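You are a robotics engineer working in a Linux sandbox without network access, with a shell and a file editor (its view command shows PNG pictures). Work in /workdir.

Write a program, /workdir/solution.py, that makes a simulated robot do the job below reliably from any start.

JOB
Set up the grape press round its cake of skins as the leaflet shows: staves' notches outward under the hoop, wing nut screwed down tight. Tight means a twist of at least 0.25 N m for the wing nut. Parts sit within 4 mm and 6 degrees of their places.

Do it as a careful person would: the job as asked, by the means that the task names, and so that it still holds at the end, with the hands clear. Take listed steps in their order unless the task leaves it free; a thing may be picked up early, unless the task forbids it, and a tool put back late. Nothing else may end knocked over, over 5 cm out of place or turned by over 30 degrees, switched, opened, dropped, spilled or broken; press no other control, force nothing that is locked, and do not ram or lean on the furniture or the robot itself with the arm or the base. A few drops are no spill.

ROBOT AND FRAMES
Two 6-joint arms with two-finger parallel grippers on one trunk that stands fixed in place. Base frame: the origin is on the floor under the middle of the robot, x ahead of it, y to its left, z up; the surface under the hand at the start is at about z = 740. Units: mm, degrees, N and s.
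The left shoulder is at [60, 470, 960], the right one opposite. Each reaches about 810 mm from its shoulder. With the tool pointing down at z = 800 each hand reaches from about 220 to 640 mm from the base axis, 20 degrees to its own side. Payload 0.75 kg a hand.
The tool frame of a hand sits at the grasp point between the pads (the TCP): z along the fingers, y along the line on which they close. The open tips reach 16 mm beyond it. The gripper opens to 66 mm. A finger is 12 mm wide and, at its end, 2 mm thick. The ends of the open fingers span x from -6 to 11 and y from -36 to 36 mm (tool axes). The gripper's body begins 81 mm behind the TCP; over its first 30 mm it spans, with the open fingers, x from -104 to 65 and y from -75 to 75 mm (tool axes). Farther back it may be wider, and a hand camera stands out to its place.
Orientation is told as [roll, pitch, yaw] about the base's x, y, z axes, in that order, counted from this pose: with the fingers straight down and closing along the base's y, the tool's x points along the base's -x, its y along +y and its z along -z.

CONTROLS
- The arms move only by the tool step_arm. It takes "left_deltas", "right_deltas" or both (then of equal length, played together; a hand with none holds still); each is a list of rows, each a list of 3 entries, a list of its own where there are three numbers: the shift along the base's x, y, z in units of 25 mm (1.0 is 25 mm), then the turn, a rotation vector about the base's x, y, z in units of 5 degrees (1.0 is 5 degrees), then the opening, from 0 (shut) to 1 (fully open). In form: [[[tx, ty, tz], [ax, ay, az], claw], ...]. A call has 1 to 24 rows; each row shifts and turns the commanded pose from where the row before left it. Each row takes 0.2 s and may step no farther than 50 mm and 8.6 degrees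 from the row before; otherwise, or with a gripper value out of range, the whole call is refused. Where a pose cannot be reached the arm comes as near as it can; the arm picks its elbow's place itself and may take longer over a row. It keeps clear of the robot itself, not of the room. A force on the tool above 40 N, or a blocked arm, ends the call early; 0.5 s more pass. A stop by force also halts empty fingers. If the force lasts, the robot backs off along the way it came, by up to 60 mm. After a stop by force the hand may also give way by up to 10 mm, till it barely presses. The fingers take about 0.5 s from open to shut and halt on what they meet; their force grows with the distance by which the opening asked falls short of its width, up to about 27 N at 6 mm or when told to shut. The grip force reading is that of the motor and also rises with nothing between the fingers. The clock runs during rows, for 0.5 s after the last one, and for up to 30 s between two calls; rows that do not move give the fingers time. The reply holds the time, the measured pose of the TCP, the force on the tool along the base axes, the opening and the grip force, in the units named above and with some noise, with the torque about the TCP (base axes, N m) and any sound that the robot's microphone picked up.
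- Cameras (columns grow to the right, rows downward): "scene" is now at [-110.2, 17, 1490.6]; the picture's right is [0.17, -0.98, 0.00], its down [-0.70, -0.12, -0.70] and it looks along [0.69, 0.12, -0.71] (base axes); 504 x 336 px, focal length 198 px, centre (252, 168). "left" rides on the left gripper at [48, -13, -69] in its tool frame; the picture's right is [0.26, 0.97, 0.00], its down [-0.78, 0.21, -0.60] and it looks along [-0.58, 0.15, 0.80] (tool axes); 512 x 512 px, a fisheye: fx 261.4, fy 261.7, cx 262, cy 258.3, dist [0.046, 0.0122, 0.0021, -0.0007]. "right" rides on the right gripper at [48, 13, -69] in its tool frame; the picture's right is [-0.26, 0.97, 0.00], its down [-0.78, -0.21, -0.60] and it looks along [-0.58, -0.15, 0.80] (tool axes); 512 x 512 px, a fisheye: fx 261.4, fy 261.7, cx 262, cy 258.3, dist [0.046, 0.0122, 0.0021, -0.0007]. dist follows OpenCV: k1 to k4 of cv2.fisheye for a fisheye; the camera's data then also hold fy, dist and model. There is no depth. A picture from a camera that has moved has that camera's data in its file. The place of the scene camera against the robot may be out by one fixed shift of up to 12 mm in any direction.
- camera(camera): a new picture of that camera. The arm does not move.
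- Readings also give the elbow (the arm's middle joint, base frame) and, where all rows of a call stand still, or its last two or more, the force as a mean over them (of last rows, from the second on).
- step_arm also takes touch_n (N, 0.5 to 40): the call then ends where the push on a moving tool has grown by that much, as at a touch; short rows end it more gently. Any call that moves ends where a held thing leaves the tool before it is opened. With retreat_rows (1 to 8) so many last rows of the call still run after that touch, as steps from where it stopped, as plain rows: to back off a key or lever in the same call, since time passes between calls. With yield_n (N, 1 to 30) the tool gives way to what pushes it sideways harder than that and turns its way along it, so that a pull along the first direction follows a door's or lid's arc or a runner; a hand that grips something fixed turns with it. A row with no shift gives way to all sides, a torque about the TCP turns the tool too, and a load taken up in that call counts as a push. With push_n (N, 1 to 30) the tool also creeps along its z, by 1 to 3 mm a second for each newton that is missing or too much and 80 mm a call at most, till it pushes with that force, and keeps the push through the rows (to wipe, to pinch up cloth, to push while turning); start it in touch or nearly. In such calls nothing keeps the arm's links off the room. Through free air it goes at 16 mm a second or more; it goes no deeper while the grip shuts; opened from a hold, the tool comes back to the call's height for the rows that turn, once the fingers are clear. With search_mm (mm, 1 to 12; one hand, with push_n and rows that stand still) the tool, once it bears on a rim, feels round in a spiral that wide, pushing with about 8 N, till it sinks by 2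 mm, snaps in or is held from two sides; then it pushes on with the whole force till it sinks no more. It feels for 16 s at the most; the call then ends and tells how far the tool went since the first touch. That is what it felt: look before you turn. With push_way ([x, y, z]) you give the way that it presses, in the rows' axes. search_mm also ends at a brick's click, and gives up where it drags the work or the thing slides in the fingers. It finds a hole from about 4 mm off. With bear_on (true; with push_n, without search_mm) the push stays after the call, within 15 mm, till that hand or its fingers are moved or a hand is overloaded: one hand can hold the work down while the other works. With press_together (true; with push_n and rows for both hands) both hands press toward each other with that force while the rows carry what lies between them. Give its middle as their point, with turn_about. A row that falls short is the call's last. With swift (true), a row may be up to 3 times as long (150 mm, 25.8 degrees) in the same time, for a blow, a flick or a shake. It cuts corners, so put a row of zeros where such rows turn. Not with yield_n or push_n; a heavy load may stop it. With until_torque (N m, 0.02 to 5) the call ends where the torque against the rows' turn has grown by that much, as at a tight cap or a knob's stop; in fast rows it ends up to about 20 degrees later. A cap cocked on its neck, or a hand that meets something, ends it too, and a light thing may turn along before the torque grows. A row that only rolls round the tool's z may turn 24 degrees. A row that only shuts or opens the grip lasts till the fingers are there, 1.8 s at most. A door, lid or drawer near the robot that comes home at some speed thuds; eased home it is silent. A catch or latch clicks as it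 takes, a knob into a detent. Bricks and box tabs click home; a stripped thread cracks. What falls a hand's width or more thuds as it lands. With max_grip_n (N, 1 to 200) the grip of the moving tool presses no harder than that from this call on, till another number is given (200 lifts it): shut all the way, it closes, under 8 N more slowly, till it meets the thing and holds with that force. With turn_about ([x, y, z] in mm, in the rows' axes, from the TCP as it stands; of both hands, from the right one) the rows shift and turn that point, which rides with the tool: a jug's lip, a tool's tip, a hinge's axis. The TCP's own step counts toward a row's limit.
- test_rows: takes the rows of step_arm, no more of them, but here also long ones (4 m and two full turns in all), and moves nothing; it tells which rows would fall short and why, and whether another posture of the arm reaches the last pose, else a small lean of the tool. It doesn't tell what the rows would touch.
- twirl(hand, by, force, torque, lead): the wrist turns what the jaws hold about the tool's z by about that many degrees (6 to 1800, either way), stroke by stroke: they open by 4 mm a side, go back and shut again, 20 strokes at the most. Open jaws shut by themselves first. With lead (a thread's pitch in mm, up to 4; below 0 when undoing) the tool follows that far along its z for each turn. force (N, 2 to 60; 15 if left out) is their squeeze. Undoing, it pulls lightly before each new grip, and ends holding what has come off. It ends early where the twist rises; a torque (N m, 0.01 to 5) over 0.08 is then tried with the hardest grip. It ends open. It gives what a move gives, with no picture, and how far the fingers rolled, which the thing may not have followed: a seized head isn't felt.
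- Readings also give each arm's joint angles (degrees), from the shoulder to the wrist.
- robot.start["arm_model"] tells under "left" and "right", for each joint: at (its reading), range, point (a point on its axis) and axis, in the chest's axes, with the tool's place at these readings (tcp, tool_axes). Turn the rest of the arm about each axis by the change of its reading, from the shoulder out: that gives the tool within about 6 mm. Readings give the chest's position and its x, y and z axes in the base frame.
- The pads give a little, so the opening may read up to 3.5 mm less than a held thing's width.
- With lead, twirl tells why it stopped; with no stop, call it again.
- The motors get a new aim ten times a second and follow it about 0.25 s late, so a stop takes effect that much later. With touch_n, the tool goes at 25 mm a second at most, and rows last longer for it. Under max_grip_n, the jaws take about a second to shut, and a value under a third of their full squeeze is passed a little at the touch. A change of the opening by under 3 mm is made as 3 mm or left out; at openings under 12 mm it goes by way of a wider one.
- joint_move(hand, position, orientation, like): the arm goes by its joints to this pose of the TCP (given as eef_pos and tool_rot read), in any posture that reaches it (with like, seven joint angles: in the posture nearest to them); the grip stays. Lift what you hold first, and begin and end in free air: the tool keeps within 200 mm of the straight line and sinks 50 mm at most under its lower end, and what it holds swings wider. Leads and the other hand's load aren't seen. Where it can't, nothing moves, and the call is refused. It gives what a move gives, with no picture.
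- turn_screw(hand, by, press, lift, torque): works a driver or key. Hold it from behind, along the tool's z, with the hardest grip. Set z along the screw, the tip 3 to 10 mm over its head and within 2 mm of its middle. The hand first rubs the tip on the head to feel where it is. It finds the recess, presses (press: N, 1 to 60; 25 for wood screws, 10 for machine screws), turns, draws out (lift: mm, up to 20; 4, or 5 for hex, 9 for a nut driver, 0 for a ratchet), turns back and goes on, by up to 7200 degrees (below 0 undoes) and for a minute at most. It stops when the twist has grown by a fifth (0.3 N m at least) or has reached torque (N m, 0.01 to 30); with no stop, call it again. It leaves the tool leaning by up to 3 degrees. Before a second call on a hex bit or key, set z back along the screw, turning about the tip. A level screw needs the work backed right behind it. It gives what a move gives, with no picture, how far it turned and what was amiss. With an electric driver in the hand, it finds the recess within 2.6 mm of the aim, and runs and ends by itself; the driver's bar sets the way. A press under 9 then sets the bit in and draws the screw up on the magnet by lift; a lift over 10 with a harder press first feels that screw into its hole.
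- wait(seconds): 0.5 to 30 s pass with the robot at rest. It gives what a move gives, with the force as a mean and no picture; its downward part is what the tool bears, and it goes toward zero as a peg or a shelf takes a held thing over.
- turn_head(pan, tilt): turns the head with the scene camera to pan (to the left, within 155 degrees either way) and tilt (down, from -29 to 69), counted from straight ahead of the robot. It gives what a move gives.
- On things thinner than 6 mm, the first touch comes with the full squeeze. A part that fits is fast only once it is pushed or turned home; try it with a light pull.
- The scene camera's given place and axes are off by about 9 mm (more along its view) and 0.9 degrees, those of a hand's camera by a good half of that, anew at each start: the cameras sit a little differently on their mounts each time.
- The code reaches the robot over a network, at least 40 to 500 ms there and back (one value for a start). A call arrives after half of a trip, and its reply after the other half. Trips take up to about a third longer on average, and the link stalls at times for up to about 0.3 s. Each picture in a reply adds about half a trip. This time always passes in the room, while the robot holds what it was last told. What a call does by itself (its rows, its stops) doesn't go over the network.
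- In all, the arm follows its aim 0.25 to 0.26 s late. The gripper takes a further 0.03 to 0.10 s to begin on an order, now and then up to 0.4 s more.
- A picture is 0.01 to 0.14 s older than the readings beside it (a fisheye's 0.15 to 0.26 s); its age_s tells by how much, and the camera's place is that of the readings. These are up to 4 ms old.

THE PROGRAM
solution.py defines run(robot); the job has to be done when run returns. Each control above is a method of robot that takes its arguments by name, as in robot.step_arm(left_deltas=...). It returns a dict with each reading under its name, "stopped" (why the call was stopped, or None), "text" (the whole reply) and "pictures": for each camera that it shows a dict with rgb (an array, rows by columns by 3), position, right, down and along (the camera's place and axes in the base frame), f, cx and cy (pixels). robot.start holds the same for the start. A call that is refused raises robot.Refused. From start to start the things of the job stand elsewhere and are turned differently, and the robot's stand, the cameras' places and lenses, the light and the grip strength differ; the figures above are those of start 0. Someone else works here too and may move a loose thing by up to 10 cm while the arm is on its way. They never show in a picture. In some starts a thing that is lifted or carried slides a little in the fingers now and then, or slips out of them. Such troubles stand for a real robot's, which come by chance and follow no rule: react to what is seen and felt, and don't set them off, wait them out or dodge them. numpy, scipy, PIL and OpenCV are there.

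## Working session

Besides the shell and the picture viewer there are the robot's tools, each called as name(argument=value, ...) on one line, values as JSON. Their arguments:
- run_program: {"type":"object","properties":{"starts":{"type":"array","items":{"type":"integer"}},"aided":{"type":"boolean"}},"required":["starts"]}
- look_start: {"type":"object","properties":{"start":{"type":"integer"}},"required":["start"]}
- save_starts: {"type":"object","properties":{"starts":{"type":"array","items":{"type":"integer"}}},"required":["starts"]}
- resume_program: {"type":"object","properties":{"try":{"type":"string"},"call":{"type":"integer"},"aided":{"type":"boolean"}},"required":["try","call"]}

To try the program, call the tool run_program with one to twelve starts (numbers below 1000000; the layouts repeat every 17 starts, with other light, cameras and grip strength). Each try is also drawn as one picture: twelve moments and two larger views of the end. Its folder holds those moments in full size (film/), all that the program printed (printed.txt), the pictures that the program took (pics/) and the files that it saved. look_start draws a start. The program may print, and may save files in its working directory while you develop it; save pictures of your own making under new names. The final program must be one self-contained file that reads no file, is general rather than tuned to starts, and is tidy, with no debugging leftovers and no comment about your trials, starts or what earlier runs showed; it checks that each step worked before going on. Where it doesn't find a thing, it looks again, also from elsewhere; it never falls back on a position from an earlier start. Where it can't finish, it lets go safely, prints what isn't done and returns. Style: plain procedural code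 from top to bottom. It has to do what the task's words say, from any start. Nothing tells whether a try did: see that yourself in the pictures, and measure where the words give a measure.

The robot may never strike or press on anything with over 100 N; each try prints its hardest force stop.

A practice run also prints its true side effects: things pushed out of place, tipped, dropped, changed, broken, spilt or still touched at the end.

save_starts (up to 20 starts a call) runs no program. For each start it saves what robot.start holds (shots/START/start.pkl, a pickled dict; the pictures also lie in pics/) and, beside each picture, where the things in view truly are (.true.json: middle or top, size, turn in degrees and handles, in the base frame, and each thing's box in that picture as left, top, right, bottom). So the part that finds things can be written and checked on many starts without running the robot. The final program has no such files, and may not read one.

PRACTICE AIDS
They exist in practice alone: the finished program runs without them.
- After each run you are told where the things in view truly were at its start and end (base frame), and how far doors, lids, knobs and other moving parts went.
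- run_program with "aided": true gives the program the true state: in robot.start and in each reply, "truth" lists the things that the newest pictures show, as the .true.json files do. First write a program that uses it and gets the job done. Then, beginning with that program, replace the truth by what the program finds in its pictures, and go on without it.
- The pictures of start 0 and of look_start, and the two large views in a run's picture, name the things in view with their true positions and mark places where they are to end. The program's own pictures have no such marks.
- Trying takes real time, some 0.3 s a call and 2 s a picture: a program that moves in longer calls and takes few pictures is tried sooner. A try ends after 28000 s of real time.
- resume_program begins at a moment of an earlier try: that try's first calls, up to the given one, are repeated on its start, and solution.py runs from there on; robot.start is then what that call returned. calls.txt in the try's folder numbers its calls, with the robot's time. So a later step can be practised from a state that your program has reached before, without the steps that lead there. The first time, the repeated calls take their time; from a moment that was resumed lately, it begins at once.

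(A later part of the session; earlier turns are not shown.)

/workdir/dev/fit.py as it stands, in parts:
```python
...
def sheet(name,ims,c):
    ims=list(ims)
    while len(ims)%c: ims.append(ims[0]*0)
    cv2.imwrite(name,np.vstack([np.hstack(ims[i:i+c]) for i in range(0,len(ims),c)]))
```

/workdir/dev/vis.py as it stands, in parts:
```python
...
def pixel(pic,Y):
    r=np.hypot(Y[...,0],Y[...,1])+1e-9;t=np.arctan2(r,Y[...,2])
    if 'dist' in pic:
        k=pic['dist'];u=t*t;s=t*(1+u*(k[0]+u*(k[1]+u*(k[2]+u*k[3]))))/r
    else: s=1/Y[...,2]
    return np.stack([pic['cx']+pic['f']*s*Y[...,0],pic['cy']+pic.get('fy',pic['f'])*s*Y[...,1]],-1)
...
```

View /workdir/tmp/a.png

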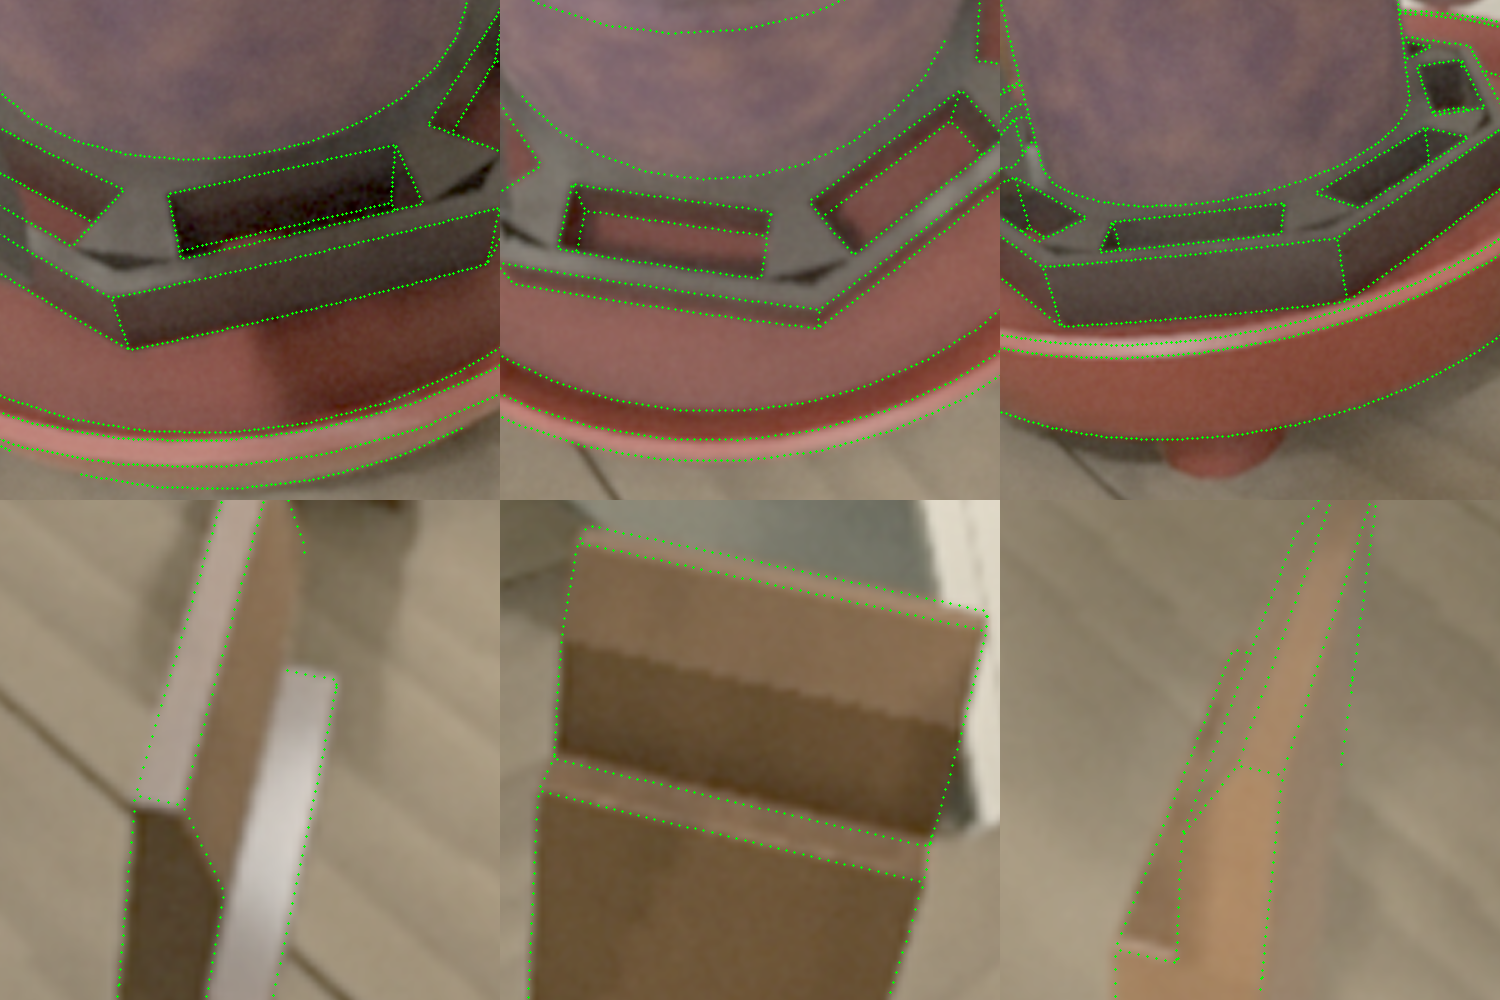

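```bash
cd /workdir
mkdir -p src && cat > src/a_poses.py <<'E'
"""Sets up the grape press: staves, hoop, boards, blocks, plate and wing nut.

The hand cameras find the parts by fitting their shapes to the pictures. One
Kalman filter keeps the parts' places together with the errors of the arms'
joints and of the cameras' mounts. Units are mm, degrees and N.
"""
import itertools
from types import SimpleNamespace

import cv2
import numpy as np
from numpy.linalg import inv, norm, solve

TABLE = 740.0
UP = np.array([0.0, 0.0, 1.0])
world = SimpleNamespace()


# ------------------------------------------------------------------ poses

def pose(shift=(0, 0, 0), turn=(0, 0, 0)):
    """A 4 x 4 pose from a position and a rotation vector."""
    T = np.eye(4)
    T[:3, :3] = cv2.Rodrigues(np.radians(np.asarray(turn, float)))[0]
    T[:3, 3] = shift
    return T


def spin(x=0.0, y=0.0, z=0.0):
    return pose(turn=(x, y, z))


def nudge(twist):
    return pose(twist[:3], twist[3:])


def gap(T):
    """The position and rotation vector of a pose: the inverse of nudge."""
    w = np.array([T[2, 1] - T[1, 2], T[0, 2] - T[2, 0], T[1, 0] - T[0, 1]]) / 2
    if norm(w) < 1e-3 and np.trace(T[:3, :3]) > 0:
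        return np.r_[T[:3, 3], np.degrees(w)]
    return np.r_[T[:3, 3], np.degrees(cv2.Rodrigues(T[:3, :3])[0].ravel())]


def apply(T, points):
    return np.asarray(points, float) @ T[:3, :3].T + T[:3, 3]


def moved(T, shift):
    return pose(shift) @ T


def raised(T, height):
    return moved(T, height * UP)


def heading(v):
    return np.degrees(np.arctan2(v[1], v[0]))


def wrap(angle, period=360):
    return (angle + period / 2) % period - period / 2


def between(A, B, share):
    """The pose that lies this share of the straight way from A to B."""
    return A @ nudge(share * gap(inv(A) @ B))


def pointing(place, azimuth, lean=0.0, roll=0.0):
    """A tool pose whose fingers lean from straight down toward the azimuth."""
    return pose(place, (0, 0, azimuth)) @ spin(y=-lean) @ spin(z=roll) @ spin(y=180)
E
cat > src/b_shapes.py <<'E'


# ------------------------------------------------------------------ shapes

ON_EDGE = spin(x=90)
SLOT_RADIUS, SLOT_FLOOR, SLOT_TOP = 61.5, 26.0, 41.3
CAKE_TOP, SPINDLE_TOP = 98.0, 201.0


def polygon(apothem, sides):
    a = (np.arange(sides) + 0.5) * 2 * np.pi / sides
    return apothem / np.cos(np.pi / sides) * np.c_[np.cos(a), np.sin(a)]


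def circle(radius, sides=32):
    return polygon(radius * (1 + np.cos(np.pi / sides)) / 2, sides)


def rect(x0, x1, y0, y1):
    y0, y1 = sorted((y0, y1))
    return np.array([[x0, y0], [x1, y0], [x1, y1], [x0, y1]], float)


def prism(bottom, z0, z1, stuff="", top=None, holes=(), frame=np.eye(4)):
    """A convex solid between two outlines, with its planes and its edges."""
    top = bottom if top is None else top
    low = apply(frame, np.c_[bottom, np.full(len(bottom), z0)])
    high = apply(frame, np.c_[top, np.full(len(top), z1)])
    low2, high2 = np.roll(low, -1, 0), np.roll(high, -1, 0)
    side = np.cross(low2 - low, high - low)
    side /= norm(side, axis=1)[:, None]
    up = np.tile(frame[:3, 2], (len(low), 1))
    normals = np.vstack([side, up[0], -up[0]])
    edges = [np.stack([low, low2, side, -up], 1), np.stack([high, high2, side, up], 1),
             np.stack([low, high, side, np.roll(side, 1, 0)], 1)]
    corners = np.vstack([low, high])
    middle = corners.mean(0)
    return SimpleNamespace(
        normals=normals, offsets=(normals * np.vstack([low, high[0], low[0]])).sum(1),
        edges=np.vstack(edges + [hole.edges for hole in holes]), stuff=stuff, holes=holes,
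        corners=corners, middle=middle, radius=norm(corners - middle, axis=1).max())


def outside(solid, points):
    """How far the points lie outside the solid, its holes left aside."""
    return (points @ solid.normals.T - solid.offsets).max(-1)


def skin(solid, spacing):
    """Points spread over the surface of a solid."""
    low, high = np.split(solid.corners, 2)
    layers = np.linspace(0, 1, int(norm(high - low, axis=1).max() / spacing) + 2)
    rings = [low + share * (high - low) for share in layers]
    for cap in (low, high):
        middle = cap.mean(0)
        count = int(norm(cap - middle, axis=1).max() / spacing) + 1
        rings += [middle + share * (cap - middle) for share in np.arange(count) / count]
    points = np.vstack([np.linspace(a, b, int(norm(b - a) / spacing * 1.5) + 2)
                        for ring in rings for a, b in zip(ring, np.roll(ring, -1, 0))])
    for hole in solid.holes:
        points = points[outside(hole, points) > 0.01]
    return points[np.unique(np.round(points / spacing), axis=0, return_index=True)[1]]


def kind(name, solids, stuff, rests=(np.eye(4),), turns=360, spacing=5.0):
    """A kind of thing. Rests are the ways it lies; turns is its period in yaw."""
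    cloud = np.vstack([skin(solid, spacing) for solid in solids])
    middle = (cloud.min(0) + cloud.max(0)) / 2
    rests = [raised(R, -min(apply(R, s.corners)[:, 2].min() for s in solids)) for R in rests]
    return SimpleNamespace(name=name, solids=solids, stuff=stuff, rests=rests, turns=turns,
                           cloud=cloud, middle=middle, radius=norm(cloud - middle, axis=1).max())


def base_solids():
    basin = prism(circle(91.5, 48), SLOT_FLOOR, 39.5, top=circle(98.7, 48))
    slots = [prism(rect(55, 68, -19.2, 19.2), SLOT_FLOOR, SLOT_TOP, frame=spin(z=45 * k))
             for k in range(8)]
    return [prism(circle(95.8, 48), 14.6, 39.5, "red", top=circle(102.3, 48), holes=[basin]),
            prism(polygon(72.3, 8), SLOT_FLOOR, SLOT_TOP, "iron", holes=slots),
            prism(circle(50.6), SLOT_TOP, CAKE_TOP, "cake"),
            prism(circle(7.5, 16), CAKE_TOP, 196.5, "steel"),
            prism(circle(7.5, 16), 196.5, SPINDLE_TOP, "steel", top=circle(6, 16))]


def stave_solids():
    neck = [[-6, 79], [1, 79], [1, 94], [-2.7, 102], [-6, 102]]
    return [prism(rect(-6, 6, -19, 19), 0, 79, "oak"), prism(neck, -19, 19, "oak", frame=ON_EDGE)]


def hoop_solids():
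    ring = prism(polygon(67.4, 8), 0, 18, "iron", holes=[prism(polygon(62.6, 8), 0, 18)])
    return [ring] + [prism(rect(67.4, 90.5, -6.7, 6.7), 1, 17, "iron", frame=spin(z=a))
                     for a in (0, 180)]


def board_solids():
    arc = np.linspace(-1, 1, 17) * np.arccos(0.9 / 52.5)
    notch = prism(rect(0.9, 9.3, -9.3, 9.3), 0, 13)
    return [prism(52.5 * np.c_[np.cos(arc), np.sin(arc)], 0, 13, "pine", holes=[notch]),
            prism(rect(19, 33, -40, 40), 13, 35, "pine"),
            prism(rect(19, 33, 35.7, 40), 35, 41, "pine"),
            prism(rect(19, 33, -35.7, -40), 35, 41, "pine")]


def plate_solids():
    bore = [prism(circle(8.2, 16), 0, 20)]
    return [prism(circle(34), 0, 6, "red", holes=bore),
            prism(circle(17, 24), 6, 20, "red", holes=bore)]


def nut_solids():
    boss = prism(circle(16.1, 24), 0, 19.5, "brass", holes=[prism(circle(8, 16), 0, 19.5)])
    wing = [[14, 2], [30, 12], [30, 34], [20, 34], [14, 18.6]]
    return [boss] + [prism(wing, -4.1, 4.1, "brass", frame=spin(z=a) @ ON_EDGE) for a in (0, 180)]


def fingertips(width):
    """The front wedges of both fingers, in the tool frame."""
    w = width / 2
    return [prism(rect(-16.7, 16.4, s * (w + 3.9), s * (w + 19.1)), -25, 16.7, "finger",
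                  top=rect(-1.9, 7.9, s * (w - 0.2), s * (w + 1.5))) for s in (1, -1)]


def finger_roots(width):
    w = width / 2
    return [solid for s in (1, -1) for solid in (
        prism(rect(-28, 30, s * (w + 5), s * (w + 25)), -46, -25, "root",
              top=rect(-17.5, 21, s * (w + 3.5), s * (w + 20))),
        prism(rect(-28, 30, s * (w + 5), s * (w + 25)), -80, -46, "root"))]


HAND_BODY = [prism(rect(-27, 30, -75, 75), -102, -78), prism(rect(-104, -25, -24, 24), -135, -81),
             prism(rect(28, 65, -25, 25), -90, -63), prism(rect(-32, 32, -32, 32), -235, -100)]

BASE = kind("press base", base_solids(), "red", turns=45, spacing=6)
BASE.rests = [np.eye(4)]
STAVE = kind("stave", stave_solids(), "oak",
             [np.eye(4), spin(y=-90), spin(y=90), spin(x=90), spin(x=-90)])
HOOP = kind("hoop", hoop_solids(), "iron", turns=180)
BOARD = kind("half board", board_solids(), "pine")
BLOCK = kind("block", [prism(rect(-50, 50, -12, 12), 0, 24, "dark")], "dark", turns=180)
PLATE = kind("pressure plate", plate_solids(), "red", turns=15)
NUT = kind("wing nut", nut_solids(), "brass", turns=180, spacing=4)
E
python3 - <<'E'
import pickle,numpy as np
for s in (0,5,9):
    st=pickle.load(open(f'/workdir/shots/{s}/start.pkl','rb'))
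    a=st['arm_model']['left'];print(str(a)[:700])
E
grep -h -A12 holder shots/*/pics/*.true.json | head -30; python3 - <<'E'
import pickle
for r in ('009','010'):
    L=pickle.load(open(f'/workdir/runs/{r}_start15/log.pkl','rb'))
    print([t for e in L for t in e[2].get('truth',[]) if 'holder' in t['name']][:1])
E
```

```text
{'at': [40.21, 6.03, 0.0, 84.66, 0.19, 90.12, 40.09], 'range': [[-175.0, 175.0], [-104.0, 70.0], [0.0, 0.0], [2.0, 178.0], [-175.0, 175.0], [-105.0, 126.0], [-175.0, 175.0]], 'point': [[60.0, 470.0, -48.0], [60.0, 470.0, 0.0], [60.0, 470.0, 0.0], [129.3, 411.4, 292.1], [282.0, 282.3, 289.6], [358.4, 217.8, 288.4], [357.0, 218.5, 183.7]], 'axis': [[0.0, 0.0, -1.0], [0.6456, 0.7637, 0.0], [0.0, 0.0, 0.0], [0.6456, 0.7637, 0.0], [-0.7637, 0.6455, 0.0122], [0.6455, 0.7637, -0.0033], [0.0131, -0.0067, 0.9999]], 'slides': [False, False, False, False, False, False, False], 'tcp': [355.9, 219.1, 88.7], 'tool_axes': [[-0.9999, 0.0013, 0.0123], [0.0014, 1.0, 0.0067], [-0.0123, 0.0067, -0.9999]]}
{'at': [40.77, 7.76, 0.0, 81.88, 0.14, 91.22, 40.55], 'range': [[-175.0, 175.0], [-104.0, 70.0], [0.0, 0.0], [2.0, 178.0], [-175.0, 175.0], [-105.0, 126.0], [-175.0, 175.0]], 'point': [[60.0, 470.0, -48.0], [60.0, 470.0, 0.0], [60.0, 470.0, 0.0], [135.4, 405.0, 289.2], [286.8, 274.4, 290.5], [362.6, 209.1, 291.2], [361.2, 210.0, 186.4]], 'axis': [[0.0, 0.0, -1.0], [0.653, 0.7574, 0.0], [0.0, 0.0, 0.0], [0.653, 0.7574, 0.0], [-0.7574, 0.653, -0.0064], [0.653, 0.7574, -0.0024], [0.0128, -0.0079, 0.9999]], 'slides': [False, False, False, False, False, False, False], 'tcp': [360.1, 210.7, 91.4], 'tool_axes': [[-0.9999, 0.003, 0.012], [0.003, 1.0, 0.0078], [-0.012, 0.0079, -0.9999]]}
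{'at': [50.0, 5.12, 0.0, 83.37, -0.02, 92.37, 49.78], 'range': [[-175.0, 175.0], [-104.0, 70.0], [0.0, 0.0], [2.0, 178.0], [-175.0, 175.0], [-105.0, 126.0], [-175.0, 175.0]], 'point': [[60.0, 470.0, -48.0], [60.0, 470.0, 0.0], [60.0, 470.0, 0.0], [115.3, 404.1, 293.5], [243.8, 250.9, 298.8], [308.1, 174.3, 301.4], [307.1, 175.6, 196.7]], 'axis': [[0.0, 0.0, -1.0], [0.766, 0.6428, 0.0], [0.0, 0.0, 0.0], [0.766, 0.6428, 0.0], [-0.6426, 0.7658, -0.0264], [0.766, 0.6428, 0.0004], [0.0094, -0.0118, 0.9999]], 'slides': [False, False, False, False, False, False, False], 'tcp': [306.3, 176.7, 101.7], 'tool_axes': [[-1.0, 0.0029, 0.0086], [0.003, 0.9999, 0.0117], [-0.0086, 0.0118, -0.9999]]}
[]
[]
```

```bash
cd /workdir && cat > dev/m0.py <<'E'
import sys,pickle; sys.path.insert(0,'/workdir/dev')
from fit import *
def get(run,i):
    L=pickle.load(open(run+'/log.pkl','rb'));return list(L[i][2]['pictures'].values())[0],pickle.load(open(run+'/cams.pkl','rb'))[i][0]
def plane(p,C,O,a,b,n=500,mm=1,step=50):
    u=(np.arange(n)-n/2)*mm;X=np.array(O)+u[None,:,None]*np.array(a)+u[:,None,None]*np.array(b)
    m=pixel(p,apply(inv(C),X.reshape(-1,3))).reshape(n,n,2).astype('f4')
    im=cv2.remap((255*(p['rgb'][:,:,::-1]/255.)**0.6).astype('u1'),m[...,0],m[...,1],cv2.INTER_CUBIC)
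    for k in range(-10,11):
        c=int(n/2+k*step/mm);im[::4,c:c+1]=(0,255,0) if k else (0,0,255);im[c:c+1,::4]=(0,255,0) if k else (0,0,255)
    return im
if __name__=='__main__':
    ims=[plane(*get('runs/x007b',116),[333,238,758],[0,-1,0],[-1,0,0],mm=0.5)]
    ims+=[plane(*get('runs/x007a',i),[600,-50,740],[0,-1,0],[-1,0,0],mm=1.5) for i in(29,27)]
    ims+=[plane(*get('runs/x007a',i),[700,-50,880],[0,-1,0],[-0.34,0,-0.94],mm=1.2) for i in(29,33)]
    ims+=[plane(*get('runs/x007a',32),[250,0,740],[0,-1,0],[-1,0,0],mm=1.5)]
    sheet('tmp/a.png',ims,3)
E
python3 dev/m0.py
```

```text
(no output)
```

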